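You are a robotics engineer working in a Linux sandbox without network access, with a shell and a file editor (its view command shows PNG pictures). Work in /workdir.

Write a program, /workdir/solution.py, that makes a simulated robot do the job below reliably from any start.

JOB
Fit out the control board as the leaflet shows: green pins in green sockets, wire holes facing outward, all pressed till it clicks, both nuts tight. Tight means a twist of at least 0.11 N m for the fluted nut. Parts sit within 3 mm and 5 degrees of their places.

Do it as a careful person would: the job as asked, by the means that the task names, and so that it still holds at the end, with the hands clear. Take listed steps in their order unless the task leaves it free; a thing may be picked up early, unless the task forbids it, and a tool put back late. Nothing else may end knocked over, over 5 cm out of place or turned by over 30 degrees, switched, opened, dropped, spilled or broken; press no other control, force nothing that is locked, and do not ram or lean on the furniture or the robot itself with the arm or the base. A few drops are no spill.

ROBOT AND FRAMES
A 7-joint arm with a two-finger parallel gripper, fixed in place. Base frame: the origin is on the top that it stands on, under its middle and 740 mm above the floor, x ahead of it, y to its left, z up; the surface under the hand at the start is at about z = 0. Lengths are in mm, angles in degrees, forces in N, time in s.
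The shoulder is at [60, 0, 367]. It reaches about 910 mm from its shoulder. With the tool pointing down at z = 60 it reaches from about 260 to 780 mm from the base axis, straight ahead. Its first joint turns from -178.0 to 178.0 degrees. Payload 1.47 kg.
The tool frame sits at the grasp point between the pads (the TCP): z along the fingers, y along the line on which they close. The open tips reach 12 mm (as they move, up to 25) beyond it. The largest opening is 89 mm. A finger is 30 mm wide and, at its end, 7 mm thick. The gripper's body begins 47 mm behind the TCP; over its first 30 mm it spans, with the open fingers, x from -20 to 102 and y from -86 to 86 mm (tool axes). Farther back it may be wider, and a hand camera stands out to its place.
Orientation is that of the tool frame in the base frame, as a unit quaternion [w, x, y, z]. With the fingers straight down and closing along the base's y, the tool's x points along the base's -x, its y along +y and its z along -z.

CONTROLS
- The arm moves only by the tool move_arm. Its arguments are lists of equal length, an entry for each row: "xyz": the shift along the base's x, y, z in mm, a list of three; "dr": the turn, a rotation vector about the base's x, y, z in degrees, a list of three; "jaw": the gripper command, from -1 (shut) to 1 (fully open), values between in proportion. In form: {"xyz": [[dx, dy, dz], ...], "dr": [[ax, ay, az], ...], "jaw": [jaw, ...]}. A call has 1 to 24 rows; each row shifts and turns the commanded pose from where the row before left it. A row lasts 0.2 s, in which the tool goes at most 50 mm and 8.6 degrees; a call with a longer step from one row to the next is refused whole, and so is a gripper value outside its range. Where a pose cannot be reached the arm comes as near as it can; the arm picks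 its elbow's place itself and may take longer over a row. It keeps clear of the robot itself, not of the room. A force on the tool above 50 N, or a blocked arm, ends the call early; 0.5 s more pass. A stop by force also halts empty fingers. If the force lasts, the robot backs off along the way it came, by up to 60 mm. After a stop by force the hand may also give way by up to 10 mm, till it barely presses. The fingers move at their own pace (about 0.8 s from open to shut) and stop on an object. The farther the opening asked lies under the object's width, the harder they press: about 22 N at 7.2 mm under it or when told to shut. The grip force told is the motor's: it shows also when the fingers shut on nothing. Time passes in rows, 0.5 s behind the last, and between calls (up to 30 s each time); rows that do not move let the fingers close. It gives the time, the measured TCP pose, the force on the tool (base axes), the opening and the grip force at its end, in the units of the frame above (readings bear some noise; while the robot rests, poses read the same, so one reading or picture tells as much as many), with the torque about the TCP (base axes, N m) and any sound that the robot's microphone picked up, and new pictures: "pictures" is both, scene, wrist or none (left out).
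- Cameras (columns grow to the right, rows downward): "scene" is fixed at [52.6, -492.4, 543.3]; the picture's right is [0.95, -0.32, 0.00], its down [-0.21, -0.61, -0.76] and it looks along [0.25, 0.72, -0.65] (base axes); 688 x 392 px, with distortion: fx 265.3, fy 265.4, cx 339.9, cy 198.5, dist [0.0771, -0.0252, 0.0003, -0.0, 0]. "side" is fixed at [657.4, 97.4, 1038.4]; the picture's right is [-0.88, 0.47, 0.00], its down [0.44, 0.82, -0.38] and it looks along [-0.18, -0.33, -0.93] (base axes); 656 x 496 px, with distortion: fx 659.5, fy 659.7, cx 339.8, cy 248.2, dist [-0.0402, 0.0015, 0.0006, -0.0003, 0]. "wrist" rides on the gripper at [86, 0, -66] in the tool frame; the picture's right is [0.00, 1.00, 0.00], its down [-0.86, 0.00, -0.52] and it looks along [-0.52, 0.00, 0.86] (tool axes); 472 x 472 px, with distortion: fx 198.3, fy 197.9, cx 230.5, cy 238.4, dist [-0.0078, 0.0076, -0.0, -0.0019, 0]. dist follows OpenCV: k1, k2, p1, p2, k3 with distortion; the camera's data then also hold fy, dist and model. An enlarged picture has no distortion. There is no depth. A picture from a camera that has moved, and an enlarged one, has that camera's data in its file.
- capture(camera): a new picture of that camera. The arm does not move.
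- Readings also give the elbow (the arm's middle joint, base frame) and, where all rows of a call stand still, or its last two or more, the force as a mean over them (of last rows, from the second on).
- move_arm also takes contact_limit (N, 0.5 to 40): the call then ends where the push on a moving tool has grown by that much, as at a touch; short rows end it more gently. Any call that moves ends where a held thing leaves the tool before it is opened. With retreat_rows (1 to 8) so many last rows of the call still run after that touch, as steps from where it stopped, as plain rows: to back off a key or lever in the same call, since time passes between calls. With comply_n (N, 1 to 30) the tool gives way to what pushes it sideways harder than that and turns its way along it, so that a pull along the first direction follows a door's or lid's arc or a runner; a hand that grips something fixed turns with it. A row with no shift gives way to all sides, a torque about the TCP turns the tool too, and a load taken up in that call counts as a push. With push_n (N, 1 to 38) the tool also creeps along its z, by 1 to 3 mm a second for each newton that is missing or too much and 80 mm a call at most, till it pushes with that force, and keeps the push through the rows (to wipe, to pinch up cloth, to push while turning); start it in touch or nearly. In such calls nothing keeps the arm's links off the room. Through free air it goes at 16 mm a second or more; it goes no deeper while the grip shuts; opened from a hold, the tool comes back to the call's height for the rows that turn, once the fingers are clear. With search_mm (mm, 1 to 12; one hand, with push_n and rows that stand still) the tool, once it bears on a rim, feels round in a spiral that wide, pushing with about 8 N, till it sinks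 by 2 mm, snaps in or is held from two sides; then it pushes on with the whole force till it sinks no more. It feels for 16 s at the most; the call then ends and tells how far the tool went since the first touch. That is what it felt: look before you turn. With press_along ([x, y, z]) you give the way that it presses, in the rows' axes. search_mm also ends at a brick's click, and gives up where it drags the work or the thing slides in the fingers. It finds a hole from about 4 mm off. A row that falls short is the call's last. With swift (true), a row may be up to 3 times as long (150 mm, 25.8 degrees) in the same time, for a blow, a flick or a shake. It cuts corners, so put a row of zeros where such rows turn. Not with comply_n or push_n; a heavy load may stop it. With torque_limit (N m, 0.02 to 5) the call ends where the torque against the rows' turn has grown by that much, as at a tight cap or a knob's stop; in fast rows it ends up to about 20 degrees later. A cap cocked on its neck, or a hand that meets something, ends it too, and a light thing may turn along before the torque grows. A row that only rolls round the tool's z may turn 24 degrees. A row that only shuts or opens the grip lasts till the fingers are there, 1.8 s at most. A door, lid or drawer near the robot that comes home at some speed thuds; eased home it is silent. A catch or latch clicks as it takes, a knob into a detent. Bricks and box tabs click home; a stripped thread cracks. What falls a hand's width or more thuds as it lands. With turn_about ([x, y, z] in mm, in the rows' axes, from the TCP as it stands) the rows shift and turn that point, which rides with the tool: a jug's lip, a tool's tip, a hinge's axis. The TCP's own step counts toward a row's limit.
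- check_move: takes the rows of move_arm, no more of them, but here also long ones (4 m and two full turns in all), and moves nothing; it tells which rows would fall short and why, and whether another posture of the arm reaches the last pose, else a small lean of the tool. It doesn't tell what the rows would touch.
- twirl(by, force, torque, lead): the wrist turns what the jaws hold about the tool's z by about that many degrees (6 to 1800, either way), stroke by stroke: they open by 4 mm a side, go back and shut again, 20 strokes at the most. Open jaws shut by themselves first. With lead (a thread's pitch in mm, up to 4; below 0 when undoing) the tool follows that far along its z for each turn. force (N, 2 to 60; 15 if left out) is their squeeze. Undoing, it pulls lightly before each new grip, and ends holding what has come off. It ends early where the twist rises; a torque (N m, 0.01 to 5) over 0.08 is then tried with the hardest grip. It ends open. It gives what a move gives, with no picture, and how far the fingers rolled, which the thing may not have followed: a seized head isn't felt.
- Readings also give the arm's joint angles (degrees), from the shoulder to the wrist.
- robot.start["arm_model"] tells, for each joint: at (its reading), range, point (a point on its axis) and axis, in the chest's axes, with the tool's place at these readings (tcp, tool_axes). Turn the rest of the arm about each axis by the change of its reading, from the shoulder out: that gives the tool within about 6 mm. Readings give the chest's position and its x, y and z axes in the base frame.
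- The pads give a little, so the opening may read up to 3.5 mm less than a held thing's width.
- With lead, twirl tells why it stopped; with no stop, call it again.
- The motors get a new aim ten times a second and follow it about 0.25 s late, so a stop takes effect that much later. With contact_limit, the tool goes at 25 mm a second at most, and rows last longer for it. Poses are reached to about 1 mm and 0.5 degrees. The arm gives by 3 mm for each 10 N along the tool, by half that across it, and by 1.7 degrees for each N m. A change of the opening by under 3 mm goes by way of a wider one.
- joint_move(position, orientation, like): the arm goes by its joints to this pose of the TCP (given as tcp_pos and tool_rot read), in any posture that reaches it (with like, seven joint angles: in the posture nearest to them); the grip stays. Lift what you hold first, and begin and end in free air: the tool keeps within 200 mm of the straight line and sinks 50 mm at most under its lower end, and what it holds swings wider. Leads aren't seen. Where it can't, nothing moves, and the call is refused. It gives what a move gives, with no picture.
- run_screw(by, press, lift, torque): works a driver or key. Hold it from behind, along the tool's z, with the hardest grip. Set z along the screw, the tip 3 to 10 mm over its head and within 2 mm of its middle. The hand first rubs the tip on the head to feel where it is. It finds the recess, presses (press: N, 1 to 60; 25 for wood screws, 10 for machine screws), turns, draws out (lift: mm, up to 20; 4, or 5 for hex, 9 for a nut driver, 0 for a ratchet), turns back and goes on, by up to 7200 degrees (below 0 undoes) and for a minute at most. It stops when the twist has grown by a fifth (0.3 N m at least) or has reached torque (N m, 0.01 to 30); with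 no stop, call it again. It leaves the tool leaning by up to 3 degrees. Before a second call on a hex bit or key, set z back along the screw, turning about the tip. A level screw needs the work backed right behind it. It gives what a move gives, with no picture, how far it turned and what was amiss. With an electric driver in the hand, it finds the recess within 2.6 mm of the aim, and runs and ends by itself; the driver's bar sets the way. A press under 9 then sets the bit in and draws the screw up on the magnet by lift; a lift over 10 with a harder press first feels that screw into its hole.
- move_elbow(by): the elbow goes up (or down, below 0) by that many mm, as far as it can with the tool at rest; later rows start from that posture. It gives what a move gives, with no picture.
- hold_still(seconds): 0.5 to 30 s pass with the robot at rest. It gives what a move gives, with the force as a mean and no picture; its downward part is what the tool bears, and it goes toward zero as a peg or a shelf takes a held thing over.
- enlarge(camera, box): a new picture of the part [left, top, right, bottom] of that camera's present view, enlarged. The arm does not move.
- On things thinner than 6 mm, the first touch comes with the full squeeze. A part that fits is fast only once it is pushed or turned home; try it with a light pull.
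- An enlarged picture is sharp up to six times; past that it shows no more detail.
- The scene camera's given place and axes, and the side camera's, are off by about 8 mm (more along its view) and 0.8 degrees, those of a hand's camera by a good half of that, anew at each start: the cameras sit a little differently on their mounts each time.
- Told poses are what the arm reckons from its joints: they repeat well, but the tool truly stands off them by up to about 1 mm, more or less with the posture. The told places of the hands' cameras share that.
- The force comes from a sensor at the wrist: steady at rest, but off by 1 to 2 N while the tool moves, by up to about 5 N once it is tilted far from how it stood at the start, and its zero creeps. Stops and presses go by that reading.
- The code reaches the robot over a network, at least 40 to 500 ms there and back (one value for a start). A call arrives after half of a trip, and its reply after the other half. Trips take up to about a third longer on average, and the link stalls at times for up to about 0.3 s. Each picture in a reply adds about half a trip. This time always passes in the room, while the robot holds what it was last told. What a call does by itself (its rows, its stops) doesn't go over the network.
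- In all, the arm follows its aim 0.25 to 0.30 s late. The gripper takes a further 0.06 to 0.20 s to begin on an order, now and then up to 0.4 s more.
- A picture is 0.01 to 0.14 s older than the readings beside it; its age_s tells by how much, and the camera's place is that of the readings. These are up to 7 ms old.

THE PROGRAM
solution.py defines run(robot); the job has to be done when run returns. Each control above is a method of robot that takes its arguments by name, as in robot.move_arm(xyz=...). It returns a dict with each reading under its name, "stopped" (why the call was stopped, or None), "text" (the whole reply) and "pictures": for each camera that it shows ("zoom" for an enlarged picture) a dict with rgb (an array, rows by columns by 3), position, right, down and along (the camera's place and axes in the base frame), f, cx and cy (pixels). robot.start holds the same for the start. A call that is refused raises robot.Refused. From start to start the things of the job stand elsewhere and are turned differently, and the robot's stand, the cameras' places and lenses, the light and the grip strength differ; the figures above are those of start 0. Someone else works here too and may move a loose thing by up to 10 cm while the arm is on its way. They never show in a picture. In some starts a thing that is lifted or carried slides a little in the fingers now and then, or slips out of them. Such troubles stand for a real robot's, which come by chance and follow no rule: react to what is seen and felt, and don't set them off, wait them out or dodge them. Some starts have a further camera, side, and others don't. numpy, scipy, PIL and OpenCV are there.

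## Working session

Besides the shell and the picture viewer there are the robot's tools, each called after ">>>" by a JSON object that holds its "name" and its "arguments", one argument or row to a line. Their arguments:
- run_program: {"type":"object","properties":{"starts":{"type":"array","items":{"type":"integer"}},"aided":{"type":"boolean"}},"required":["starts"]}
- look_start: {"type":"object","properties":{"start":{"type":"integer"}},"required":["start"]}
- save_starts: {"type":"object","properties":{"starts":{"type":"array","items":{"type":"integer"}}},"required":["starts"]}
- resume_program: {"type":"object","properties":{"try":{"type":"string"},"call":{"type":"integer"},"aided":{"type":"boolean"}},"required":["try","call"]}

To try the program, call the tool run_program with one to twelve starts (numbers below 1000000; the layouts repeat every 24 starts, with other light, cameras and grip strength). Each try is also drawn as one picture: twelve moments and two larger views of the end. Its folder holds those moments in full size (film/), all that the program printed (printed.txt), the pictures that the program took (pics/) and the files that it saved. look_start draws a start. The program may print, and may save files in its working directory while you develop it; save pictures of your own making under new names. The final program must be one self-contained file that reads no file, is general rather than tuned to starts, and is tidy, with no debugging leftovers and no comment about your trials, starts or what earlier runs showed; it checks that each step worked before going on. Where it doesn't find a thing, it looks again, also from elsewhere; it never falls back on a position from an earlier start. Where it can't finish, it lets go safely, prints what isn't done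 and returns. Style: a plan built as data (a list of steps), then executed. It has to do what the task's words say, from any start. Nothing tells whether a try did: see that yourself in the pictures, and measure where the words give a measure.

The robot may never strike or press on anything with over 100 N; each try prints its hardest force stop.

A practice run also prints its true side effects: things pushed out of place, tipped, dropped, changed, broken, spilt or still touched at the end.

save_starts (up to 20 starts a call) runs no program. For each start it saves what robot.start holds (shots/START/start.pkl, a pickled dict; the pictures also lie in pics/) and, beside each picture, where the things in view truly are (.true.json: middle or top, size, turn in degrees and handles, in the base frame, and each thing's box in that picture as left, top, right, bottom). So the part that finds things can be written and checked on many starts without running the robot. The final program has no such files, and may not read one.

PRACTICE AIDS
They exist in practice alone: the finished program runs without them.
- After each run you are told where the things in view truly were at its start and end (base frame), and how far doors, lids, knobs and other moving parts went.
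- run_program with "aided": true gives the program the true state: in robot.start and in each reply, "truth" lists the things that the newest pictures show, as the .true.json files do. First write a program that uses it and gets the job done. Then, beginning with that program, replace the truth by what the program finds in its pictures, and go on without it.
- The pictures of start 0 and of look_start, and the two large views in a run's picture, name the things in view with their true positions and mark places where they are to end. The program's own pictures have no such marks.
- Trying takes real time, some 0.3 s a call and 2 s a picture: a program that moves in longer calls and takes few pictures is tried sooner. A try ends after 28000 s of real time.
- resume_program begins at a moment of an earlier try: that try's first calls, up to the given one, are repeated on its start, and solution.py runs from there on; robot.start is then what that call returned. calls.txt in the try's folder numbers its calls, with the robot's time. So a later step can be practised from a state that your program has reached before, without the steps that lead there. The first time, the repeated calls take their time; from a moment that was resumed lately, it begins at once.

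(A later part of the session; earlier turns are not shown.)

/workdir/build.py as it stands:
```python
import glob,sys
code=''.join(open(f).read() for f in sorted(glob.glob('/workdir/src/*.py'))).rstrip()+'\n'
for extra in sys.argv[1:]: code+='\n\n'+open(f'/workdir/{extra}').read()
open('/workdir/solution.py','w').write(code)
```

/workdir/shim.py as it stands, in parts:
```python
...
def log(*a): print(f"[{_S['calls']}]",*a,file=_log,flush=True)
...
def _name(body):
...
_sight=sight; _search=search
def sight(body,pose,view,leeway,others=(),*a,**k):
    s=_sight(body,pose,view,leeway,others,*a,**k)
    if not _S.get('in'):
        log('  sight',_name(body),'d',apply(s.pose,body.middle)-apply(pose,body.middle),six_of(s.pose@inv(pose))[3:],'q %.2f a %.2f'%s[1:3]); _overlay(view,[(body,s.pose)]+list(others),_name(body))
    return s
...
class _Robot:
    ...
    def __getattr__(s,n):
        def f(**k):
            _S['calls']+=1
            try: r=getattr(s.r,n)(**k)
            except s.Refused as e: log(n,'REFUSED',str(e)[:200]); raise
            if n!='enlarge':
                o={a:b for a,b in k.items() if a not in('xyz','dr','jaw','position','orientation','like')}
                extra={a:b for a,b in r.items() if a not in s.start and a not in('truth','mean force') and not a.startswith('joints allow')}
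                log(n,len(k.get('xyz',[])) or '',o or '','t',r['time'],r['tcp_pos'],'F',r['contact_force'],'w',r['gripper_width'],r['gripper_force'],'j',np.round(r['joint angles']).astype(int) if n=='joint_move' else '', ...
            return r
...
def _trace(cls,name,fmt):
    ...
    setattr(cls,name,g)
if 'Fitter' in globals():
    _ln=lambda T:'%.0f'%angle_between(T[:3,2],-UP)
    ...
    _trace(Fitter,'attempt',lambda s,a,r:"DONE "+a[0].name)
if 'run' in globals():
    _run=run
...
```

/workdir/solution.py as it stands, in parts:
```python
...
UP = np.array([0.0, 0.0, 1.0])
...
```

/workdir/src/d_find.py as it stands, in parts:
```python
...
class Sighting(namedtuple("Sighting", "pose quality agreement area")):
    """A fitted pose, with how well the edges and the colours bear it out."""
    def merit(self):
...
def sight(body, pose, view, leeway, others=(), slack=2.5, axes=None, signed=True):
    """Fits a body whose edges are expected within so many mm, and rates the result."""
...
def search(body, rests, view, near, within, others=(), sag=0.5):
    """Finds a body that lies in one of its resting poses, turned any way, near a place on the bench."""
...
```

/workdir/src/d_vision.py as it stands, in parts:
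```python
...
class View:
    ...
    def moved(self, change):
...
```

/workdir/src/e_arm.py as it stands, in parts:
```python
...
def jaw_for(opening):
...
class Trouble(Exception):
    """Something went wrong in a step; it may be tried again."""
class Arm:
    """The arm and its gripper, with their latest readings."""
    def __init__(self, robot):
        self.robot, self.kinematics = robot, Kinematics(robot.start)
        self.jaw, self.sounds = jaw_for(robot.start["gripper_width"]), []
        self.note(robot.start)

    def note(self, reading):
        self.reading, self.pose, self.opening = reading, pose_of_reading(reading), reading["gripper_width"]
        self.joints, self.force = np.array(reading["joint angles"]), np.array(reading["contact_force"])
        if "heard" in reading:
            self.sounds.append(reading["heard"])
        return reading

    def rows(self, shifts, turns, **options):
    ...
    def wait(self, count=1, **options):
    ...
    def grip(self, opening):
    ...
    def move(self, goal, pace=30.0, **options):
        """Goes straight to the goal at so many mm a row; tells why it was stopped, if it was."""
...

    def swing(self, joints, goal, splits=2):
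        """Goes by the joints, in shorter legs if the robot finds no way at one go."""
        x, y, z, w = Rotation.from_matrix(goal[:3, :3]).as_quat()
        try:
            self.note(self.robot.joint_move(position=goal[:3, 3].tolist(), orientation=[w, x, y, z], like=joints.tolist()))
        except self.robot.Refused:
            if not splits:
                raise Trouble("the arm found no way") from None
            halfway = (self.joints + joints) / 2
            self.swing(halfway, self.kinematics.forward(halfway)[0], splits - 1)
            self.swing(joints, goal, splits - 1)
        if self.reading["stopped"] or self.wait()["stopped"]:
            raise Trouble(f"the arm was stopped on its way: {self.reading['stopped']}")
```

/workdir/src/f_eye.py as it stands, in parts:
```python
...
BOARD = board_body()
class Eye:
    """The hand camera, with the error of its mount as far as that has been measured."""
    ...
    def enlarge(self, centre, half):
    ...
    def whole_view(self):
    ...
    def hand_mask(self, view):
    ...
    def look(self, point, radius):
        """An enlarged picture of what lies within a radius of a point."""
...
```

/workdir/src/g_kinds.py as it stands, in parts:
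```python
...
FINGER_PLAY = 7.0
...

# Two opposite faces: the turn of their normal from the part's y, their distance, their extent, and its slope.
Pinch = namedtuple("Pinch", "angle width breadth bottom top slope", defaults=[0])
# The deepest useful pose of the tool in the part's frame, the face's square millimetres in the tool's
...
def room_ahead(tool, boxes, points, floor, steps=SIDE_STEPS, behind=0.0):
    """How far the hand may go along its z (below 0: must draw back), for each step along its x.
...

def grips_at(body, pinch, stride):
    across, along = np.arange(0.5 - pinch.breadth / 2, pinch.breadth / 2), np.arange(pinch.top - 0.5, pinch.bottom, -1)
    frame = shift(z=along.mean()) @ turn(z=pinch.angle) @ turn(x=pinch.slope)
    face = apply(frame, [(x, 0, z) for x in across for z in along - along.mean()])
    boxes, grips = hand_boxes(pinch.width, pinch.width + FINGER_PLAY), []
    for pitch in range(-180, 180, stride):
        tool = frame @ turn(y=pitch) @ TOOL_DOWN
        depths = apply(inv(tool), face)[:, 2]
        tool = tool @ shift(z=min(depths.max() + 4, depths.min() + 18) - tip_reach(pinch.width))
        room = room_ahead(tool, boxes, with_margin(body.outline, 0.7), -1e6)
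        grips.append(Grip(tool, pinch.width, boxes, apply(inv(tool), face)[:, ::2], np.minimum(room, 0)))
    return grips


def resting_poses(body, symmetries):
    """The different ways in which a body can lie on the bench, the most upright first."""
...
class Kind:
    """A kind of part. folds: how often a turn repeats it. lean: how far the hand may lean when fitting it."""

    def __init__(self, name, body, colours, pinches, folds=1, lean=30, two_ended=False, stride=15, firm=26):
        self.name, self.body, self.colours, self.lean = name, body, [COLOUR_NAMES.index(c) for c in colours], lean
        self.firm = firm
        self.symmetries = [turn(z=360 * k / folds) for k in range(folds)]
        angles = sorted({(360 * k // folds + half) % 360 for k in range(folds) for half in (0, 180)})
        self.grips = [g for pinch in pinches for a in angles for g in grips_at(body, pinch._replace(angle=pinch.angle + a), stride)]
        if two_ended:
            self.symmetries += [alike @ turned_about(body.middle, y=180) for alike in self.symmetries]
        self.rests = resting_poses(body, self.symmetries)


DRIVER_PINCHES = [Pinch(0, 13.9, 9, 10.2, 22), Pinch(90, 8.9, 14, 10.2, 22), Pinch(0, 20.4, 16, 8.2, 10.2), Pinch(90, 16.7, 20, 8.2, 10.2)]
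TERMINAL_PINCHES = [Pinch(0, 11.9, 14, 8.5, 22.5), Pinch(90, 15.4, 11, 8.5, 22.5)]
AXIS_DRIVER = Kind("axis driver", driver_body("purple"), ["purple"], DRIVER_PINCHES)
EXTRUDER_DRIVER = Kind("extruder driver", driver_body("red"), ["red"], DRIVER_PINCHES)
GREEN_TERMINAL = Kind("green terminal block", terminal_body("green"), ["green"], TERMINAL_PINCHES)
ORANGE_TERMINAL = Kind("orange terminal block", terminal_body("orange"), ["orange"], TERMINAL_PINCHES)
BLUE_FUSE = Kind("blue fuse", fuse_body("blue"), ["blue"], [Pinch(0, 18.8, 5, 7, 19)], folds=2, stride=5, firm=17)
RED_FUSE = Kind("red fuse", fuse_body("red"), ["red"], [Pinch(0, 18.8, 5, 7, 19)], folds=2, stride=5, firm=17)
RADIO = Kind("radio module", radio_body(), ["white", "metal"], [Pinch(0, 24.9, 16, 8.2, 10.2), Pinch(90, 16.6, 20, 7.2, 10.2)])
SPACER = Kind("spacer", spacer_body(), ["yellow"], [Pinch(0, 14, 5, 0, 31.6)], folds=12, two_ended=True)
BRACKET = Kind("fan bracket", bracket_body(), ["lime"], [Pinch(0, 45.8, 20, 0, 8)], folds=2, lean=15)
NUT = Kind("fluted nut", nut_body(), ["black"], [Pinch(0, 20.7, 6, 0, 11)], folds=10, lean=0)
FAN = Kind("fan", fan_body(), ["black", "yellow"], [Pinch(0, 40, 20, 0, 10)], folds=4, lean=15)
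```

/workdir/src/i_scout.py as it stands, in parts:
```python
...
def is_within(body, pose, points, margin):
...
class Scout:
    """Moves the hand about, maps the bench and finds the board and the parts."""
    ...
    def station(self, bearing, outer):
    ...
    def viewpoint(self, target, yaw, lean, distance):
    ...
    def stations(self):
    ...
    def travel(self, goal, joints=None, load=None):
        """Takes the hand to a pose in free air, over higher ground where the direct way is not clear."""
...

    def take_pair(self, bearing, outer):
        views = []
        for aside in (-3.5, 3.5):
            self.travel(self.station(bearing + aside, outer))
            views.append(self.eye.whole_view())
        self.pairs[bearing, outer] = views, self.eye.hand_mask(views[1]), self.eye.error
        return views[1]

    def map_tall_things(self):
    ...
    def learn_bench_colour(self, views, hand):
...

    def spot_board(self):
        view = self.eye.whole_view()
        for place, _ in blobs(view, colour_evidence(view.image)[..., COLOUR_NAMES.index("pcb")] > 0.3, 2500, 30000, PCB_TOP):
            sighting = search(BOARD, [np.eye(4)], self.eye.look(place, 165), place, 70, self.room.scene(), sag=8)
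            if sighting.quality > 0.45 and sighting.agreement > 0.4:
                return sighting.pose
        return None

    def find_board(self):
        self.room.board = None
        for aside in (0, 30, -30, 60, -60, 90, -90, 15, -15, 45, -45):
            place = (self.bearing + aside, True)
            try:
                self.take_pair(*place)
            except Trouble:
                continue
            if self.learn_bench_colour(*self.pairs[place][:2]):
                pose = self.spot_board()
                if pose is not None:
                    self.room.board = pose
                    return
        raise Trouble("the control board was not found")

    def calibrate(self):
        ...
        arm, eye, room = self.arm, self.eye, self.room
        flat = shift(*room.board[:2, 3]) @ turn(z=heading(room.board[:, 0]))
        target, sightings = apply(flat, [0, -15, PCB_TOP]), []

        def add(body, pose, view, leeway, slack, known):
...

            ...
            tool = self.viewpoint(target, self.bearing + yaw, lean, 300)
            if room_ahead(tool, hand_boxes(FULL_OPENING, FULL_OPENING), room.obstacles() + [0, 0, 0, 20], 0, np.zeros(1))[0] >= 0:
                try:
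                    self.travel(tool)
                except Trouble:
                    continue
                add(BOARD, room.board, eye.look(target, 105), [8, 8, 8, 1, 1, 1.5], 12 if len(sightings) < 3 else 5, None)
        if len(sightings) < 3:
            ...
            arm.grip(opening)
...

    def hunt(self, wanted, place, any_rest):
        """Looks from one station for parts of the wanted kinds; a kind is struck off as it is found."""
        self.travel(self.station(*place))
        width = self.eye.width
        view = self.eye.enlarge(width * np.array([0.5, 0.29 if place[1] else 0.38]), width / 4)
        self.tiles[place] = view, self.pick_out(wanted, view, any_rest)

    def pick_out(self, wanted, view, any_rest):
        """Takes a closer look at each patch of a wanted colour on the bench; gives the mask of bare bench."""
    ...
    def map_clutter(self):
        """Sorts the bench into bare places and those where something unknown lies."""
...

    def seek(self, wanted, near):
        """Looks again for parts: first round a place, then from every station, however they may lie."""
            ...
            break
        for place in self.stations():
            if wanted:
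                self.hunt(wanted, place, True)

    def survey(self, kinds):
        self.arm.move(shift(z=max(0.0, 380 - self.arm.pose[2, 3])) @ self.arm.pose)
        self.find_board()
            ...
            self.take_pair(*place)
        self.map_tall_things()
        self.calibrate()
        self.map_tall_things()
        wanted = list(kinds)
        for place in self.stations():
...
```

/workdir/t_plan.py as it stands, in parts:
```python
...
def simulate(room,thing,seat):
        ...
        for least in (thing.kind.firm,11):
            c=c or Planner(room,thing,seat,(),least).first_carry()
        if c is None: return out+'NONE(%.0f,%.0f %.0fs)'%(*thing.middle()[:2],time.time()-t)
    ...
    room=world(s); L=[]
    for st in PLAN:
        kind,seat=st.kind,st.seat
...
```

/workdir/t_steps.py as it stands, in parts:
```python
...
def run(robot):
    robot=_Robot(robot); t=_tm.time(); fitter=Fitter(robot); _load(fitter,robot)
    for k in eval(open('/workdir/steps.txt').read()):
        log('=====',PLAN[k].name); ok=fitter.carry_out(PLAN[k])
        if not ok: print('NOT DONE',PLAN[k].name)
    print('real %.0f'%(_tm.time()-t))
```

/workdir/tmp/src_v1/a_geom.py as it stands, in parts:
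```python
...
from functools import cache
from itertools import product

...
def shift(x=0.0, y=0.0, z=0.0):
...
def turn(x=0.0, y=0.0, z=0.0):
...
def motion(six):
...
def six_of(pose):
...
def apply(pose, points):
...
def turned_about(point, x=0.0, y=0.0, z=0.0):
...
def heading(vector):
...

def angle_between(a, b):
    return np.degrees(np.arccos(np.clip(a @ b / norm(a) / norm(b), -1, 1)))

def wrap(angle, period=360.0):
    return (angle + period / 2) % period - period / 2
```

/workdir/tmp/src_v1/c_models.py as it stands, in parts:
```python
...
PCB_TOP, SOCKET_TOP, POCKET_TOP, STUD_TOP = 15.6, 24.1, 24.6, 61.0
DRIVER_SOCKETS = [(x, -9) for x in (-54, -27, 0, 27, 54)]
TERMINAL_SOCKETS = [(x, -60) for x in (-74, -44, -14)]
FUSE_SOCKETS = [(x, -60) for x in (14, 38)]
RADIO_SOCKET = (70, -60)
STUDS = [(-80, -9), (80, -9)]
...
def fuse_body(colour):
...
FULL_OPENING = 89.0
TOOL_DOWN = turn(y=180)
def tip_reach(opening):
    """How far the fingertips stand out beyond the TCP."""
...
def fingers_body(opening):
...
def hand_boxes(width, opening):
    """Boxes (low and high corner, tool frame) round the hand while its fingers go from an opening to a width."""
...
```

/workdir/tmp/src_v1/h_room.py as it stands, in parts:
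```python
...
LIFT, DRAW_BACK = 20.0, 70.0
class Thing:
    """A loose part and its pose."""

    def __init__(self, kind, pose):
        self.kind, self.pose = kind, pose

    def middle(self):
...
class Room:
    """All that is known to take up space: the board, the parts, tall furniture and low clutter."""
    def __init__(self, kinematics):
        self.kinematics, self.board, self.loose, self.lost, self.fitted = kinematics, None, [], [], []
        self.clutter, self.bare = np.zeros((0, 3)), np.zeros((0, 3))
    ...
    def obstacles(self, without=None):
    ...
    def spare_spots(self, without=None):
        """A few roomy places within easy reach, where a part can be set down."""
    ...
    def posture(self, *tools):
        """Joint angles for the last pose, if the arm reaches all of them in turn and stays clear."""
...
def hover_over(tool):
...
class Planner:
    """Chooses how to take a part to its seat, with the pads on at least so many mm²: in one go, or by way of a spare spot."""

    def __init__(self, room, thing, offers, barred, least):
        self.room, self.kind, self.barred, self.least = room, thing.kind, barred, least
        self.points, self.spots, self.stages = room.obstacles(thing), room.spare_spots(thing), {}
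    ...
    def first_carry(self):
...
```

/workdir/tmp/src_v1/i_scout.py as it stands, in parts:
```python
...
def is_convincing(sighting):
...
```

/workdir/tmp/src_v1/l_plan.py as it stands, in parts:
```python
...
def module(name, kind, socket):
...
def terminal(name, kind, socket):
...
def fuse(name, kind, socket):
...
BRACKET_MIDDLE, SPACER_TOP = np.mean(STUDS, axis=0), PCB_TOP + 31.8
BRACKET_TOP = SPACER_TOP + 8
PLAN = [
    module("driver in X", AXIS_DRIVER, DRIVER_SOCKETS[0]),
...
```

```bash
cd /workdir && cat > src/j_hand.py <<'E'
# ---------------------------------------------------------------- picking up and setting down

SQUEEZE = 8.0
ON_BENCH, ASKEW, IN_HAND = [3, 3, 0.3, 0.3, 0.3, 4], [3, 3, 3, 8, 8, 4], [2.5, 0.4, 2.5, 1, 4, 1]


class Hold:
    """A part in the fingers: its pose in the tool frame as first taken and as it is, and where the camera makes it out."""

    def __init__(self, thing, width, pose, seen):
        self.thing, self.body, self.width = thing, thing.kind.body, width
        self.taken, self.pose, self.seen = pose, pose, seen

    def tool_for(self, pose):
        return pose @ inv(self.pose)


def farthest_shift(body, before, after):
    return norm(apply(before, body.points) - apply(after, body.points), axis=1).max()


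class Hand:
    """Takes parts from the bench and moves them about, by sight and touch."""

    def __init__(self, robot):
        self.arm = Arm(robot)
        self.eye, self.room = Eye(robot, self.arm), Room(self.arm.kinematics)
        self.scout, self.hold, self.lost = Scout(self.arm, self.eye, self.room), None, []

    def scene(self, without=None):
        return [(fingers_body(self.arm.opening), self.arm.pose)] + self.room.scene(without)

    def look_at(self, body, pose, margin=5):
        return self.eye.look(apply(pose, body.middle), 1.15 * body.radius + margin)

    def has_room(self, tool, width, opening):
        """Whether the hand can get to a pose along its own axis without touching anything."""
        points = self.room.obstacles() - [0, 0, 0, 0.8]
        return (room_ahead(tool, hand_boxes(width, opening), points, 0, np.zeros(1), DRAW_BACK)[0] > -1
                and self.room.posture(tool, hover_over(tool)) is not None)

    def hover(self, tool):
        joints = self.room.posture(tool, hover_over(tool))
        if joints is None:
            raise Trouble("the place is out of reach")
        self.scout.travel(hover_over(tool), joints, self.hold and apply(self.hold.pose, self.hold.body.points))

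    def feel_way(self, goal, tries=1):
        """Goes to a goal close by and stops at any touch; further tries work against the play of the joints."""
        for _ in range(tries):
            if self.arm.move(goal, pace=5, contact_limit=4):
                raise Trouble(f"the hand was stopped: {self.arm.reading['stopped']}")
            if norm((goal - self.arm.pose)[:2, 3]) < 0.5:
                break

    def lower(self, height, force):
        """Goes down gently to a height of the TCP; True if it met that force on the way."""
        return self.arm.move(shift(z=height - self.arm.pose[2, 3]) @ self.arm.pose, pace=0.8, contact_limit=force) is not None

    def draw_back(self):
        away = hover_over(self.arm.pose)
        if not self.arm.move(self.arm.pose @ shift(z=-25), pace=5, contact_limit=8):
            self.arm.move(away)

    def look_again(self, thing, slack):
        """Brings the pose of a loose part up to date; with much slack it may also have tilted, turned or toppled."""
        kind, body = thing.kind, thing.kind.body
        view, others = self.look_at(body, thing.pose, 2 * slack), self.scene(thing)
        best = sight(body, thing.pose, view, ON_BENCH, others, slack)
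        if slack > 3:
            rests = kind.rests[:1] if best.quality > 0.6 else kind.rests
            rival = search(body, rests, view, thing.middle(), 2 * slack, others)
            best = rival if rival.merit() > best.merit() + 0.08 else best
            rival = sight(body, best.pose, view, ASKEW, others)
            best = rival if rival.merit() > best.merit() + 0.12 else best
        if best.quality < 0.6 and not best.is_convincing():
            self.room.loose.remove(thing)
            self.lost.append(thing)
            raise Trouble(f"the {kind.name} is not where it was expected")
        thing.pose = best.pose

    def pick_up(self, thing, carry):
        """Takes a part with the planned grip; False if it lies otherwise than the plan assumed."""
        arm, body, planned, barred = self.arm, thing.kind.body, thing.pose, thing.barred
        thing.barred = barred | thing.kind.grips_like(carry.key)
        self.hover(planned @ carry.tool)
        arm.grip(carry.width + FINGER_PLAY)
        self.look_again(thing, 4)
        if farthest_shift(body, planned, thing.pose) > 3 + 0.05 * body.radius:
            thing.barred = barred
            return False
        self.feel_way(thing.pose @ carry.tool @ shift(z=-28))
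        self.look_again(thing, 2)
        self.close_on(thing, carry)
        thing.barred = barred
        lifted = hover_over(arm.pose)
        if arm.move(shift(z=LIFT) @ arm.pose, pace=5, contact_limit=8) or arm.move(lifted, pace=15) or not self.is_holding():
            raise Trouble(f"the {thing.kind.name} did not come up with the hand")
        return True

    def close_on(self, thing, carry):
        arm, body = self.arm, thing.kind.body
        goal, bottom = thing.pose @ carry.tool, apply(thing.pose, body.points)[:, 2].min()
        self.feel_way(shift(z=3) @ goal, tries=3)
        gap = apply(goal, fingers_body(carry.width).points)[:, 2].min() - bottom
        if self.lower(goal[2, 3] - (2.5 if gap < 1.5 else 0), 2.5):
            step = apply(arm.pose, fingers_body(arm.opening).points)[:, 2].min() - bottom
            if arm.pose[2, 3] > goal[2, 3] + 2.5:
                raise Trouble("the fingers were stopped short of the part")
            if gap < 1.5:
                thing.pose, goal = shift(z=step) @ thing.pose, shift(z=step) @ goal
            arm.move(shift(z=0.2 + tip_reach(carry.width) - tip_reach(arm.opening)) @ arm.pose)
        arm.grip(carry.width - SQUEEZE)
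        if not -3.5 < arm.opening - carry.width < 2:
            arm.grip(carry.width + FINGER_PLAY)
            raise Trouble(f"the fingers did not close on the {thing.kind.name} as planned")
        view, others = self.look_at(body, thing.pose), self.scene(thing)
        centred = carry.tool @ motion(six_of(inv(goal) @ arm.pose) * [1, 0, 1, 0, 1, 0])
        standing = sight(body, arm.pose @ inv(centred), view, [1.5, 1.5, 0.03, 0.1, 0.1, 1.5], others, 1.5)
        seen = sight(body, standing.pose, view, IN_HAND, others, 0.8, arm.pose, signed=False)
        self.room.loose.remove(thing)
        self.hold = Hold(thing, arm.opening, inv(arm.pose) @ standing.pose, inv(arm.pose) @ seen.pose)

    def is_holding(self):
        return self.hold is not None and self.arm.opening > self.hold.width - 0.75 * SQUEEZE

    def check_hold(self):
        """Looks how the part sits in the fingers; True if it has slid, and then the hold is brought up to date."""
        arm, hold = self.arm, self.hold
        if not self.is_holding():
            raise Trouble(f"the {hold.thing.kind.name} has slipped out of the fingers")
        view, others, before = self.look_at(hold.body, arm.pose @ hold.seen), self.scene(), arm.pose @ hold.seen
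        steady = sight(hold.body, before, view, [0.1] * 6, others, 0, signed=False)
        rivals = [sight(hold.body, before, view, np.multiply(IN_HAND, wide), others, 2.5 * wide, arm.pose, signed=False) for wide in (1, 2.5)]
        best = max(rivals, key=lambda sighting: sighting.quality)
        if best.quality < max(0.45, steady.quality + 0.1):
            return False
        seen = inv(arm.pose) @ best.pose
        hold.pose, hold.seen = seen @ inv(hold.seen) @ hold.pose, seen
        return True

    def give_up_hold(self, pose):
        thing, self.hold = self.hold.thing, None
        thing.pose, thing.barred = pose, frozenset()
        self.room.loose.append(thing)

    def let_go(self, pose):
        self.arm.grip(self.hold.width + FINGER_PLAY)
        self.give_up_hold(pose)
        self.draw_back()

    def set_down(self, pose):
        hold = self.hold
        self.hover(pose @ inv(hold.taken))
        self.check_hold()
        goal = hold.tool_for(pose)
        if not self.has_room(goal, hold.width, hold.width + FINGER_PLAY):
            goal = pose @ inv(hold.taken)
        self.feel_way(shift(z=LIFT) @ goal)
        self.feel_way(shift(z=8) @ goal)
        self.lower(goal[2, 3] - 3, 2.5)
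        self.let_go(pose)
        self.look_again(hold.thing, 4)


E
cat > src/k_fit.py <<'E'
# ---------------------------------------------------------------- fitting parts

# seat: the part's pose on the board. rise: how far above that it first meets its socket or stud.
# offers: the poses up to which the fingers must be able to bring it.
Step = namedtuple("Step", "name kind seat rise finish offers")
TIGHT, THREAD_PITCH, STROKE = 0.15, 0.8, 160
TRIES = 8


class Fitter(Hand):
    """Carries out the steps of the plan, and tries again where one goes wrong."""

    def check_board(self, point, radius, slack):
        room, hold = self.room, self.hold
        view = self.eye.look(point, radius)
        others = self.scene()[:1] + room.scene()[1:] + ([(hold.body, self.arm.pose @ hold.pose)] if hold else [])
        sighting = sight(BOARD, levelled(room.board), view, [2, 2, 1, 0.15, 0.15, 0.7], others, slack)
        if sighting.quality < 0.35 or sighting.agreement < 0.3:
            raise Trouble("the board is not where it was seen")
        room.board = sighting.pose

    def line_up(self, step, offer):
        """Brings the held part to just above its place; gives the height of the TCP when it is home."""
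        hold, room = self.hold, self.room
        above = shift(z=step.seat[2, 3] + step.rise - apply(offer, hold.body.points)[:, 2].min()) @ offer
        self.hover(hold.tool_for(room.board @ offer))
        for gap, slack in ((7, 5), (2, 2)):
            if self.check_hold() and not self.has_room(hold.tool_for(room.board @ offer), hold.width, hold.width + FINGER_PLAY):
                raise Trouble("the part has slid too far in the fingers")
            self.check_board((room.board @ above)[:3, 3], max(55, hold.body.radius + 10), slack)
            self.feel_way(hold.tool_for(room.board @ shift(z=gap) @ above), tries=1 if gap > 2 else 4)
        return hold.tool_for(room.board @ above)[2, 3] - step.rise

    def start_in(self, step, offer, force):
        """Lowers the held part into its socket or onto its stud, feeling round if it lands on the rim."""
        arm = self.arm
        home = self.line_up(step, offer)
        arm.clicked = False
        self.lower(home - 5, force)
        if self.is_holding() and not arm.clicked and arm.pose[2, 3] - home > step.rise - 2:
            arm.wait(4, push_n=force, search_mm=3, press_along=[0, 0, -1])
            self.lower(home - 5, force / 2)
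        if not arm.clicked and (arm.pose[2, 3] - home > step.rise - 2 or not self.is_holding()):
            raise Trouble("the part found no way in")
        self.let_go(self.room.board @ shift(z=0 if arm.clicked else max(0.0, arm.pose[2, 3] - home)) @ step.seat)

    def slip_on(self, step, offer):
        self.start_in(step, offer, 5)

    def click_in(self, step, offer):
        thing = self.hold.thing
        self.start_in(step, offer, 9)
        if not self.arm.clicked:
            self.press_home(step, thing)

    def press_home(self, step, thing):
        """Presses on the part's top with the fingertips."""
        arm, body = self.arm, step.kind.body
        opening = max(0.0, 2 * body.high[:2].min() - 16)
        thing.pose = self.room.board @ step.seat
        top = thing.pose @ shift(z=body.high[2] + tip_reach(opening))
        tools = [top @ turn(z=yaw) @ TOOL_DOWN for yaw in (0, 180, 25, -25, 155, -155)]
        tool = next((tool for tool in tools if self.has_room(shift(z=3) @ tool, opening, opening)), None)
        if tool is None:
            raise Trouble("there is no room to press the part")
        arm.grip(opening)
        self.hover(tool)
        self.check_board(thing.pose[:3, 3], 55, 3)
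        tool = self.room.board @ step.seat @ inv(thing.pose) @ tool
        self.feel_way(shift(z=step.rise + 3) @ tool, tries=3)
        self.lower(tool[2, 3] - 7, 14)
        proud = arm.pose[2, 3] - tool[2, 3]
        self.draw_back()
        if not arm.clicked and abs(proud) > 1:
            raise Trouble("the part did not click home")

    def turning_room(self, step, offer):
        """The nut's pose on the stud from which the hand has room for whole strokes."""
        hold, board = self.hold, self.room.board
        offers = [offer @ turn(z=yaw) for yaw in sorted(range(-180, 180, 15), key=abs)]
        for offer in offers:
            sweep = [hold.tool_for(board @ shift(z=2) @ offer @ turn(z=-yaw)) for yaw in range(-10, STROKE + 20, 20)]
            if self.room.posture(*sweep) is not None and all(self.has_room(tool, hold.width, hold.width + 12) for tool in sweep):
                return offer
        raise Trouble("there is no room to turn the nut")

    def screw_on(self, step, offer):
        arm, hold = self.arm, self.hold
        home = self.line_up(step, self.turning_room(step, offer))
        self.lower(home, 3)
        seat, start = self.room.board @ step.seat, arm.pose
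        if not self.is_holding():
            raise Trouble("the nut has slipped out of the fingers")
        arm.rows(np.zeros((20, 3)), [[0, 0, -STROKE / 20]] * 20, push_n=4, turn_about=((seat - start)[:3, 3] * [1, 1, 0]).tolist())
        arm.grip(hold.width + 10)
        self.give_up_hold(shift(z=step.rise) @ seat)
        for _ in range(4):
            self.feel_way(shift(*seat[:2, 3], arm.pose[2, 3]) @ turn(z=heading(start[:, 1]) - 90) @ turn(y=180), tries=3)
            if arm.twirl(900, TIGHT, THREAD_PITCH):
                break
        else:
            raise Trouble("the nut did not get tight")
        self.draw_back()

    def check_fitted(self, step, thing):
        room, body = self.room, step.kind.body
        thing.pose = room.board @ step.seat
        self.check_board(thing.pose[:3, 3], max(55, body.radius + 10), 3)
        thing.pose = room.board @ step.seat
        view, others = self.look_at(body, thing.pose), self.scene(thing)
        turns = (0, 12, 24) if step.kind is NUT else (0,)
        best = max((sight(body, thing.pose @ turn(z=yaw), view, [0.3, 0.3, 2, 1, 1, 3], others) for yaw in turns), key=Sighting.merit)
        if best.merit() < 0.35 or best.pose[2, 3] - thing.pose[2, 3] > 2.5:
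            raise Trouble("the part is not seen in its place")
        room.loose.remove(thing)
        room.fitted.append((step.kind, step.seat))

    def choose(self, step):
        """The part to take for a step, and how; one that lies on the board comes first."""
        room = self.room
        things = [thing for thing in room.loose if thing.kind is step.kind]
        things = [thing for thing in things if is_within(BOARD, room.board, [thing.middle() * [1, 1, 0]], 5)[0]] or things
        things.sort(key=lambda thing: abs(norm(thing.middle() - self.arm.kinematics.foot) - 500))
        for least, thing in product((step.kind.firm, 11), things):
            carry = Planner(room, thing, step.offers, least).first_carry()
            if carry:
                return thing, carry
        for thing in things:
            thing.barred = frozenset()
        if not things:
            self.lost.append(Thing(step.kind, room.board))
        raise Trouble(f"no {step.kind.name} was found that can be taken")

    def attempt(self, step):
        for _ in range(8):
            thing, carry = self.choose(step)
            if not self.pick_up(thing, carry):
                continue
            if carry.goal.onward:
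                self.set_down(carry.goal.pose)
            else:
                step.finish(self, step, inv(self.room.board) @ carry.goal.pose)
                return self.check_fitted(step, thing)
        raise Trouble("the part could not be brought into a fit grip")

    def free_hand(self):
        """Gets the hand clear and empty; what it still holds goes back to where it lay, or to a spare spot."""
        arm, hold = self.arm, self.hold
        if self.is_holding():
            if arm.move(shift(z=max(0.0, 135 - arm.pose[2, 3])) @ arm.pose, pace=5, contact_limit=8) and self.is_holding():
                return self.let_go(arm.pose @ hold.pose)
        if self.is_holding():
            origin, foot = hold.thing.pose, self.arm.kinematics.foot
            spots = self.room.spare_spots()
            if spots:
                swing = heading(spots[0] - foot) - heading(origin[:3, 3] - foot)
                hold.thing.pose = shift(*(spots[0] - origin[:3, 3])[:2]) @ turned_about(origin[:3, 3], z=swing) @ origin
            return self.set_down(origin)
        if hold:
            self.lost.append(Thing(hold.thing.kind, arm.pose @ hold.pose))
            self.hold = None
        if arm.pose[2, 3] < 120:
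            self.draw_back()

    def recover(self):
        self.free_hand()
        self.scout.follow_board()
        while self.lost:
            thing = self.lost.pop()
            self.scout.seek(thing.kind, thing.middle() * [1, 1, 0])

    def carry_out(self, step):
        for tried in range(TRIES):
            try:
                if tried:
                    self.recover()
                self.attempt(step)
                return True
            except Trouble as trouble:
                print(f"{step.name}: {trouble}")
        return False

    def in_workable_order(self, steps):
        """The steps of one picture of the leaflet, in an order in which no part takes the room that a later one needs."""
        room, fitted = self.room, self.room.fitted

        def works(order):
            try:
                for step in order:
                    self.choose(step)
                    room.fitted = room.fitted + [(step.kind, step.seat)]
                return True
            except Trouble:
                return False
            finally:
                room.fitted = fitted

        return next(filter(works, permutations(steps)), steps) if len(steps) > 1 else steps

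    def withdraw(self):
        for _ in range(3):
            try:
                self.free_hand()
                return self.scout.travel(self.scout.station(self.scout.bearing, False))
            except Trouble as trouble:
                print(f"withdrawing: {trouble}")


E
python3 - <<'E'
def sub(f,a,b,n=1):
    s=open(f).read(); assert s.count(a)>=1,(f,a); open(f,'w').write(s.replace(a,b) if n==0 else s.replace(a,b,n))
sub('src/a_geom.py','from itertools import product','from itertools import permutations, product')
sub('src/a_geom.py','''def angle_between(a, b):''','''def levelled(pose):
    return shift(*pose[:2, 3]) @ turn(z=heading(pose[:, 0]))


def angle_between(a, b):''')
sub('src/a_geom.py','''def wrap(angle, period=360.0):
    return (angle + period / 2) % period - period / 2


''','')
sub('src/e_arm.py','self.jaw, self.sounds = jaw_for(robot.start["gripper_width"]), []','self.jaw, self.clicked = jaw_for(robot.start["gripper_width"]), False')
sub('src/e_arm.py','''        self.joints, self.force = np.array(reading["joint angles"]), np.array(reading["contact_force"])
        if "heard" in reading:
            self.sounds.append(reading["heard"])
''','''        self.joints = np.array(reading["joint angles"])
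        self.clicked |= any(sound in reading.get("heard", "") for sound in ("snap", "click"))
''')
sub('src/e_arm.py','''    def swing(self''','''    def twirl(self, angle, torque, lead):
        """Turns what is between the fingers, and leaves them open; True if the twist rose to the torque."""
        stopped = self.note(self.robot.twirl(by=angle, force=15, torque=torque, lead=lead))["stopped"]
        self.jaw = jaw_for(self.opening)
        if stopped and "torque asked for" not in stopped:
            raise Trouble(f"the turning was stopped: {stopped}")
        return bool(stopped)

    def swing(self''')
sub('src/g_kinds.py','''        self.rests = resting_poses(body, self.symmetries)
''','''        self.rests = resting_poses(body, self.symmetries)

    def grips_like(self, key):
        return {k for k, grip in enumerate(self.grips) if np.trace(grip.tool[:3, :3].T @ self.grips[key].tool[:3, :3]) > 2.9}
''')
sub('src/g_kinds.py','''BLUE_FUSE = Kind("blue fuse", fuse_body("blue"), ["blue"], [Pinch(0, 18.8, 5, 7, 19)], folds=2, stride=5, firm=17)
RED_FUSE = Kind("red fuse", fuse_body("red"), ["red"], [Pinch(0, 18.8, 5, 7, 19)], folds=2, stride=5, firm=17)''','''BLUE_FUSE = Kind("blue fuse", fuse_body("blue"), ["blue"], FUSE_PINCHES, folds=2, firm=17)
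RED_FUSE = Kind("red fuse", fuse_body("red"), ["red"], FUSE_PINCHES, folds=2, firm=17)''')
sub('src/g_kinds.py','''AXIS_DRIVER = Kind''','''FUSE_PINCHES = [Pinch(0, 18.8, 5, 7, 19, stride=5), Pinch(0, 19, 5, 5, 14, slope=90)] + [Pinch(0, 25, 5, 6, 13, slope=a) for a in (-48, 48)]
AXIS_DRIVER = Kind''')
sub('src/g_kinds.py','''# Two opposite faces: the turn of their normal from the part's y, their distance, their extent, and its slope.
Pinch = namedtuple("Pinch", "angle width breadth bottom top slope", defaults=[0])''','''# Two opposite faces: the turn of their normal from the part's y, their distance and their extent,
# the slope of the normal, and the steps in which the hand's pitch about it is tried.
Pinch = namedtuple("Pinch", "angle width breadth bottom top slope stride", defaults=[0, 15])''')
sub('src/g_kinds.py','def grips_at(body, pinch, stride):','def grips_at(body, pinch):')
sub('src/g_kinds.py','range(-180, 180, stride)','range(-180, 180, pinch.stride)')
sub('src/g_kinds.py','two_ended=False, stride=15, firm=26','two_ended=False, firm=26')
sub('src/g_kinds.py','angle=pinch.angle + a), stride)]','angle=pinch.angle + a))]')
sub('src/h_room.py','''    """A loose part and its pose."""''','''    """A loose part, its pose, and the grips that have failed on it as it lies."""''')
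sub('src/h_room.py','self.kind, self.pose = kind, pose\n','self.kind, self.pose, self.barred = kind, pose, frozenset()\n')
sub('src/h_room.py','self.kinematics, self.board, self.loose, self.lost, self.fitted = kinematics, None, [], [], []','self.kinematics, self.board, self.loose, self.fitted = kinematics, None, [], []')
sub('src/h_room.py','def __init__(self, room, thing, offers, barred, least):','def __init__(self, room, thing, offers, least):')
sub('src/h_room.py','= room, thing.kind, barred, least','= room, thing.kind, thing.barred, least')
sub('src/i_scout.py','flat = shift(*room.board[:2, 3]) @ turn(z=heading(room.board[:, 0]))','flat = levelled(room.board)')
s=open('src/i_scout.py').read()
a=s.index('    def seek(self'); b=s.index('    def survey(self')
s=s[:a]+'''    def look_down_on(self, place, radius):
        """A picture from well above a place, or None if the hand can't get there."""
        bearing = heading(place - self.arm.kinematics.foot)
        for lean, yaw in product((15, 35), (180, 220, 140, 260, 100)):
            if self.visit(self.viewpoint(place, bearing + yaw, lean, 340)):
                self.arm.grip(FULL_OPENING)
                return self.eye.look(place, radius)
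        return None

    def follow_board(self):
        """Makes sure of the board's place, and looks round for it if it has been moved."""
        room, known = self.room, self.room.board
        view = self.look_down_on(apply(known, [0, -15, PCB_TOP]), 125)
        if view:
            sighting = sight(BOARD, levelled(known), view, [5, 5, 1, 0.15, 0.15, 3], room.scene()[1:], 10)
            if sighting.quality > 0.55 and sighting.agreement > 0.4:
                room.board = sighting.pose
                return
        for place in sorted(self.stations(), key=lambda place: abs(place[0] - self.bearing)):
            pose = self.spot_board(0.5) if self.visit(self.station(*place)) else None
            if pose is not None:
                room.board = pose
                return
        raise Trouble("the control board was not found again")

    def seek(self, kind, near):
        """Looks again for a part, however it may lie: first round a place, then from every station."""
        wanted, view = [kind], self.look_down_on(near, 170)
        if view:
            self.pick_out(wanted, view, True)
        for place in self.stations():
            if wanted:
                self.hunt(wanted, place, True)

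'''+s[b:]
s=s.replace('''    def take_pair(self, bearing, outer):
        views = []
        for aside in (-3.5, 3.5):
            self.travel(self.station(bearing + aside, outer))
            views.append(self.eye.whole_view())
        self.pairs[bearing, outer] = views, self.eye.hand_mask(views[1]), self.eye.error
        return views[1]
''','''    def visit(self, goal):
        try:
            self.travel(goal)
        except Trouble:
            return False
        return True

    def take_pair(self, bearing, outer):
        views = [self.eye.whole_view() for aside in (-3.5, 3.5) if self.visit(self.station(bearing + aside, outer))]
        if len(views) == 2:
            self.pairs[bearing, outer] = views, self.eye.hand_mask(views[1]), self.eye.error
        return len(views) == 2
''')
s=s.replace('def spot_board(self):','def spot_board(self, sag):').replace('place, 70, self.room.scene(), sag=8)','place, 70, sag=sag)')
s=s.replace('''            try:
                self.take_pair(*place)
            except Trouble:
                continue
            if self.learn_bench_colour(*self.pairs[place][:2]):
                pose = self.spot_board()
                if pose is not None:
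                    self.room.board = pose
                    return
''','''            if self.take_pair(*place) and self.learn_bench_colour(*self.pairs[place][:2]):
                self.room.board = self.spot_board(8)
                if self.room.board is not None:
                    return
''').replace('''        self.room.board = None
        for aside''','        for aside')
s=s.replace('''            if room_ahead(tool, hand_boxes(FULL_OPENING, FULL_OPENING), room.obstacles() + [0, 0, 0, 20], 0, np.zeros(1))[0] >= 0:
                try:
                    self.travel(tool)
                except Trouble:
                    continue
                add(''','''            if self.visit(tool):
                add(''')
s=s.replace('''    def visit(self, goal):
        try:
''','''    def visit(self, goal):
        """Takes the empty hand to a pose from which to look; False if there is no room or no way."""
        if room_ahead(goal, hand_boxes(FULL_OPENING, FULL_OPENING), self.room.obstacles() + [0, 0, 0, 20], 0, np.zeros(1))[0] < 0:
            return False
        try:
''')
s=s.replace('''        self.travel(self.station(*place))
        width = self.eye.width
        view = self.eye.enlarge(width * np.array([0.5, 0.29 if place[1] else 0.38]), width / 4)
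        self.tiles[place] = view, self.pick_out(wanted, view, any_rest)
''','''        if self.visit(self.station(*place)):
            view = self.eye.enlarge(self.eye.width * np.array([0.5, 0.29 if place[1] else 0.38]), self.eye.width / 4)
            self.tiles[place] = view, self.pick_out(wanted, view, any_rest)
''')
s=s.replace('''        self.map_tall_things()
        self.map_clutter()
        return wanted
''','''        for place in self.stations():
            if wanted:
                self.hunt(wanted, (place[0] + 12, place[1]), True)
        self.map_tall_things()
        self.map_clutter()
''')
open('src/i_scout.py','w').write(s)
s=open('src/l_plan.py').read()
a=s.index('PLAN = [')
s=s[:a]+'''# One entry for each picture of the leaflet.
PLAN = [
    [module("driver in X", AXIS_DRIVER, DRIVER_SOCKETS[0]),
     module("driver in Y", AXIS_DRIVER, DRIVER_SOCKETS[1]),
     module("driver in Z", AXIS_DRIVER, DRIVER_SOCKETS[2])],
    [module("driver in E0", EXTRUDER_DRIVER, DRIVER_SOCKETS[3]),
     module("driver in E1", EXTRUDER_DRIVER, DRIVER_SOCKETS[4])],
    [terminal("terminal block in IN", GREEN_TERMINAL, TERMINAL_SOCKETS[0]),
     terminal("terminal block in BED", GREEN_TERMINAL, TERMINAL_SOCKETS[1]),
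     terminal("terminal block in HOT", ORANGE_TERMINAL, TERMINAL_SOCKETS[2])],
    [fuse("fuse in 15A", BLUE_FUSE, FUSE_SOCKETS[0]),
     fuse("fuse in 10A", RED_FUSE, FUSE_SOCKETS[1])],
    [module("radio module", RADIO, RADIO_SOCKET)],
    [step("first spacer", SPACER, STUDS[0], PCB_TOP, STUD_TOP - PCB_TOP, Fitter.slip_on),
     step("second spacer", SPACER, STUDS[1], PCB_TOP, STUD_TOP - PCB_TOP, Fitter.slip_on)],
    [step("fan bracket", BRACKET, BRACKET_MIDDLE, SPACER_TOP, STUD_TOP - SPACER_TOP, Fitter.slip_on)],
    [step("first nut", NUT, STUDS[0], BRACKET_TOP, STUD_TOP - BRACKET_TOP, Fitter.screw_on),
     step("second nut", NUT, STUDS[1], BRACKET_TOP, STUD_TOP - BRACKET_TOP, Fitter.screw_on)],
    [step("fan", FAN, BRACKET_MIDDLE, BRACKET_TOP, 5, Fitter.click_in)],
]


def run(robot):
    fitter, left = Fitter(robot), [step for steps in PLAN for step in steps]
    try:
        fitter.scout.survey([step.kind for step in left])
        for steps in PLAN:
            for step in fitter.in_workable_order(steps):
                fitter.carry_out(step)
                left = [other for other in left if other is not step]
    except Trouble as trouble:
        print(f"Stopped: {trouble}.")
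    fitter.withdraw()
    print("Not done: " + ", ".join(step.name for step in left) if left else "The board is fitted out.")
'''
open('src/l_plan.py','w').write(s)
sub('src/k_fit.py','''                self.attempt(step)
                return True
            except Trouble as trouble:
                print(f"{step.name}: {trouble}")
        return False
''','''                return self.attempt(step)
            except Trouble as trouble:
                print(f"{step.name}: {trouble}")
        raise Trouble(f"{step.name} failed {TRIES} times")
''')
E
cat shots/0/pics/*scene*.true.json | head -c 1500
```

```text
{"time_s": 0.0, "things": [{"name": "control board", "centre": [455.0, -267.0, 31.0], "size": [200.0, 180.0, 62.0], "yaw": 176.0, "tilt": 0, "foot_top_z": [0.0, 62.0], "box": [413, 243, 542, 336]}, {"name": "tall spacer", "centre": [569.0, -123.0, 16.0], "size": [14.0, 14.0, 32.0], "yaw": 70.0, "tilt": 0, "foot_top_z": [0.0, 32.0], "box": [467, 218, 476, 230]}, {"name": "tall spacer", "centre": [766.0, -412.0, 16.0], "size": [14.0, 14.0, 32.0], "yaw": -148.0, "tilt": 0, "foot_top_z": [0.0, 32.0], "box": [638, 290, 658, 305]}, {"name": "fan bracket", "centre": [285.0, -295.0, 7.0], "size": [178.0, 46.0, 13.0], "yaw": -92.0, "tilt": 0, "foot_top_z": [0.0, 13.0], "box": [389, 278, 442, 368]}, {"name": "axis driver", "centre": [648.0, -263.0, 11.0], "size": [17.0, 20.0, 22.0], "yaw": 144.0, "tilt": 0, "foot_top_z": [0.0, 22.0], "box": [533, 252, 544, 264]}, {"name": "axis driver", "centre": [646.0, -83.0, 11.0], "size": [17.0, 20.0, 22.0], "yaw": 150.0, "tilt": 0, "foot_top_z": [0.0, 22.0], "box": [479, 205, 487, 215]}, {"name": "axis driver", "centre": [710.0, -171.0, 11.0], "size": [17.0, 20.0, 22.0], "yaw": 11.0, "tilt": 0, "foot_top_z": [0.0, 22.0], "box": [520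, 220, 532, 231]}, {"name": "extruder driver", "centre": [649.0, -199.0, 11.0], "size": [17.0, 20.0, 22.0], "yaw": -46.0, "tilt": 0, "foot_top_z": [0.0, 22.0], "box": [512, 233, 521, 244]}, {"name": "extruder driver", "centre": [329.0, -57.0, 11.0], "size": [17.0, 20.0, 22.0], "yaw": -19.0, "tilt": 0, "foot_top_z": [0.0
```

```bash
cd /workdir && python3 - <<'E'
s=open('shim.py').read()
a=s.index("if 'Fitter' in globals():"); b=s.index("if 'run' in globals():")
s=s[:a]+'''def _truth(p):
    T=_S.get('truth')
    if not T: return ''
    L=T if isinstance(T,list) else T.get('things',[])
    if not L: return ''
    t=min(L,key=lambda t:norm(np.array(t['centre'])-p)); return f"TRUE {t['name']} d {np.array(t['centre'])-p} yaw {t['yaw']} tilt {t['tilt']}"
if 'Fitter' in globals():
    _ln=lambda T:'%.0f'%angle_between(T[:3,2],-UP)
    _hp=lambda s:apply(s.arm.pose@s.hold.pose,s.hold.body.middle)
    _trace(Fitter,'choose',lambda s,a,r:f"{a[0].name}: at {r[0].middle()} lean {_ln(r[0].pose@r[1].tool)}/{_ln(r[1].goal.pose@r[1].tool)} w {r[1].width} area {r[1].area:.0f} {'STAGE' if r[1].goal.onward else ''}")
    _trace(Hand,'close_on',lambda s,a,r:f"vs plan {six_of(s.hold.pose@a[1].tool)} bias {apply(s.hold.seen,s.hold.body.middle)-apply(s.hold.pose,s.hold.body.middle)} z {a[0].pose[2,3]:.1f} {_truth(_hp(s))}")
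    _trace(Hand,'check_hold',lambda s,a,r:f"{'SLID '+str(apply(s.hold.pose,s.hold.body.middle)-apply(s.hold.taken,s.hold.body.middle))+str(six_of(s.hold.pose@inv(s.hold.taken))[3:]) if r else ''} {_truth(_hp(s))}")
    def _flip(s,a,r):
        t=a[0]
        if len(t.kind.symmetries)>1: return _truth(t.middle())
        _S['in']=1; m=[sight(t.kind.body,t.pose@turn(z=y),_S['view'],ON_BENCH,s.scene(t),2) for y in (0,180)]; _S['in']=0
        return 'flip q %.2f/%.2f a %.2f/%.2f'%(m[0][1],m[1][1],m[0][2],m[1][2])+' yaw %.0f '%heading(t.pose[:,0])+_truth(t.middle())
    _trace(Hand,'look_again',_flip)
    _trace(Fitter,'line_up',lambda s,a,r:f"home {r:.1f}")
    _trace(Hand,'set_down',lambda s,a,r:"")
    _trace(Fitter,'press_home',lambda s,a,r:"")
    _trace(Fitter,'recover',lambda s,a,r:"")
    _trace(Scout,'seek',lambda s,a,r:a[0].name)
    _trace(Scout,'survey',lambda s,a,r:f"{len(s.room.loose)} parts, err {six_of(s.eye.error)}")
    _trace(Fitter,'attempt',lambda s,a,r:"DONE "+a[0].name)
    _survey=Scout.survey
    def _sv(s,kinds):
        _survey(s,kinds); room=s.room
        _pk.dump(dict(error=s.eye.error,bench=s.eye.bench,board=room.board,loose=[(_name(t.kind.body),t.pose) for t in room.loose],tall=room.tall,clutter=room.clutter,bare=room.bare,bearing=s.bearing,start={k:v for k,v in s.arm.robot.start.items() if k!='pictures'}),open('world.pkl','wb'))
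    Scout.survey=_sv
'''+s[b:]
s=s.replace("    s=_sight(body,pose,view,leeway,others,*a,**k)\n","    s=_sight(body,pose,view,leeway,others,*a,**k); _S['view']=view\n")
s=s.replace("            if n!='enlarge':","            if 'truth' in r and n=='enlarge': _S['truth']=r['truth']\n            if n=='enlarge' and not _S.get('k'): _S['k']=1; log('enlarge keys',list(r))\n            if n=='enlarge' and 'heard' in r: log('enlarge HEARD',r['heard'])\n            if n!='enlarge':")
s=s.replace("a not in('truth','mean force')","a not in('truth','mean force','stops so far') and not a.startswith('stopped')").replace("r['text'] if n=='twirl' or 'search_mm' in k else ''","'')#")
s=s.replace("'')#)","'')")
s=s.replace("(r['stopped'] or '')[:60]","(r['stopped'] or '')[:140]")
open('shim.py','w').write(s)
s=open('t_steps.py').read()
a=s.index("    for k in eval")
s=s[:a]+'''    for k in eval(open('/workdir/steps.txt').read()):
        for st in fitter.in_workable_order(PLAN[k]):
            log('=====',st.name)
            try: fitter.carry_out(st)
            except Trouble as e: print('NOT DONE',e)
    fitter.withdraw()
    print('real %.0f'%(_tm.time()-t))
'''
open('t_steps.py','w').write(s)
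s=open('t_plan.py').read()
s=s.replace("Planner(room,thing,seat,(),least)","Planner(room,thing,seat,least)").replace("for st in PLAN:","for st in sum(PLAN,[]):")
open('t_plan.py','w').write(s)
E
echo "[3,4,7]" > steps.txt; python3 build.py shim.py t_steps.py; grep -n "extra or" shim.py | cut -c1-400; time python3 -c "
import solution"; ONLY=fuse python3 t_plan.py 0 1 2 3 11; rm -f log.txt
```

```text
38:                log(n,len(k.get('xyz',[])) or '',o or '','t',r['time'],r['tcp_pos'],'F',r['contact_force'],'w',r['gripper_width'],r['gripper_force'],'j',np.round(r['joint angles']).astype(int) if n=='joint_move' else '',(r['stopped'] or '')[:140],extra or '','')
0 BLf 0/0 w19 a36 >55/29 w19 a20 |REf 60/24 w19 a14 11s 
1 BLf 50/34 w19 a19 |REf 0/0 w19 a36 9s >60/24 w19 a14 13s 
2 BLf 0/0 w19 a36 >50/34 w19 a19 |REf 30/30 w19 a19 2s >60/24 w19 a14 10s 
3 BLf NONE(286,-142 0s)|REf 0/0 w19 a36 8s >60/24 w19 a14 11s 
11 BLf 55/29 w19 a20 |REf NONE(170,-218 14s)
real	0m1.044s
user	0m1.067s
sys	0m0.078s
```

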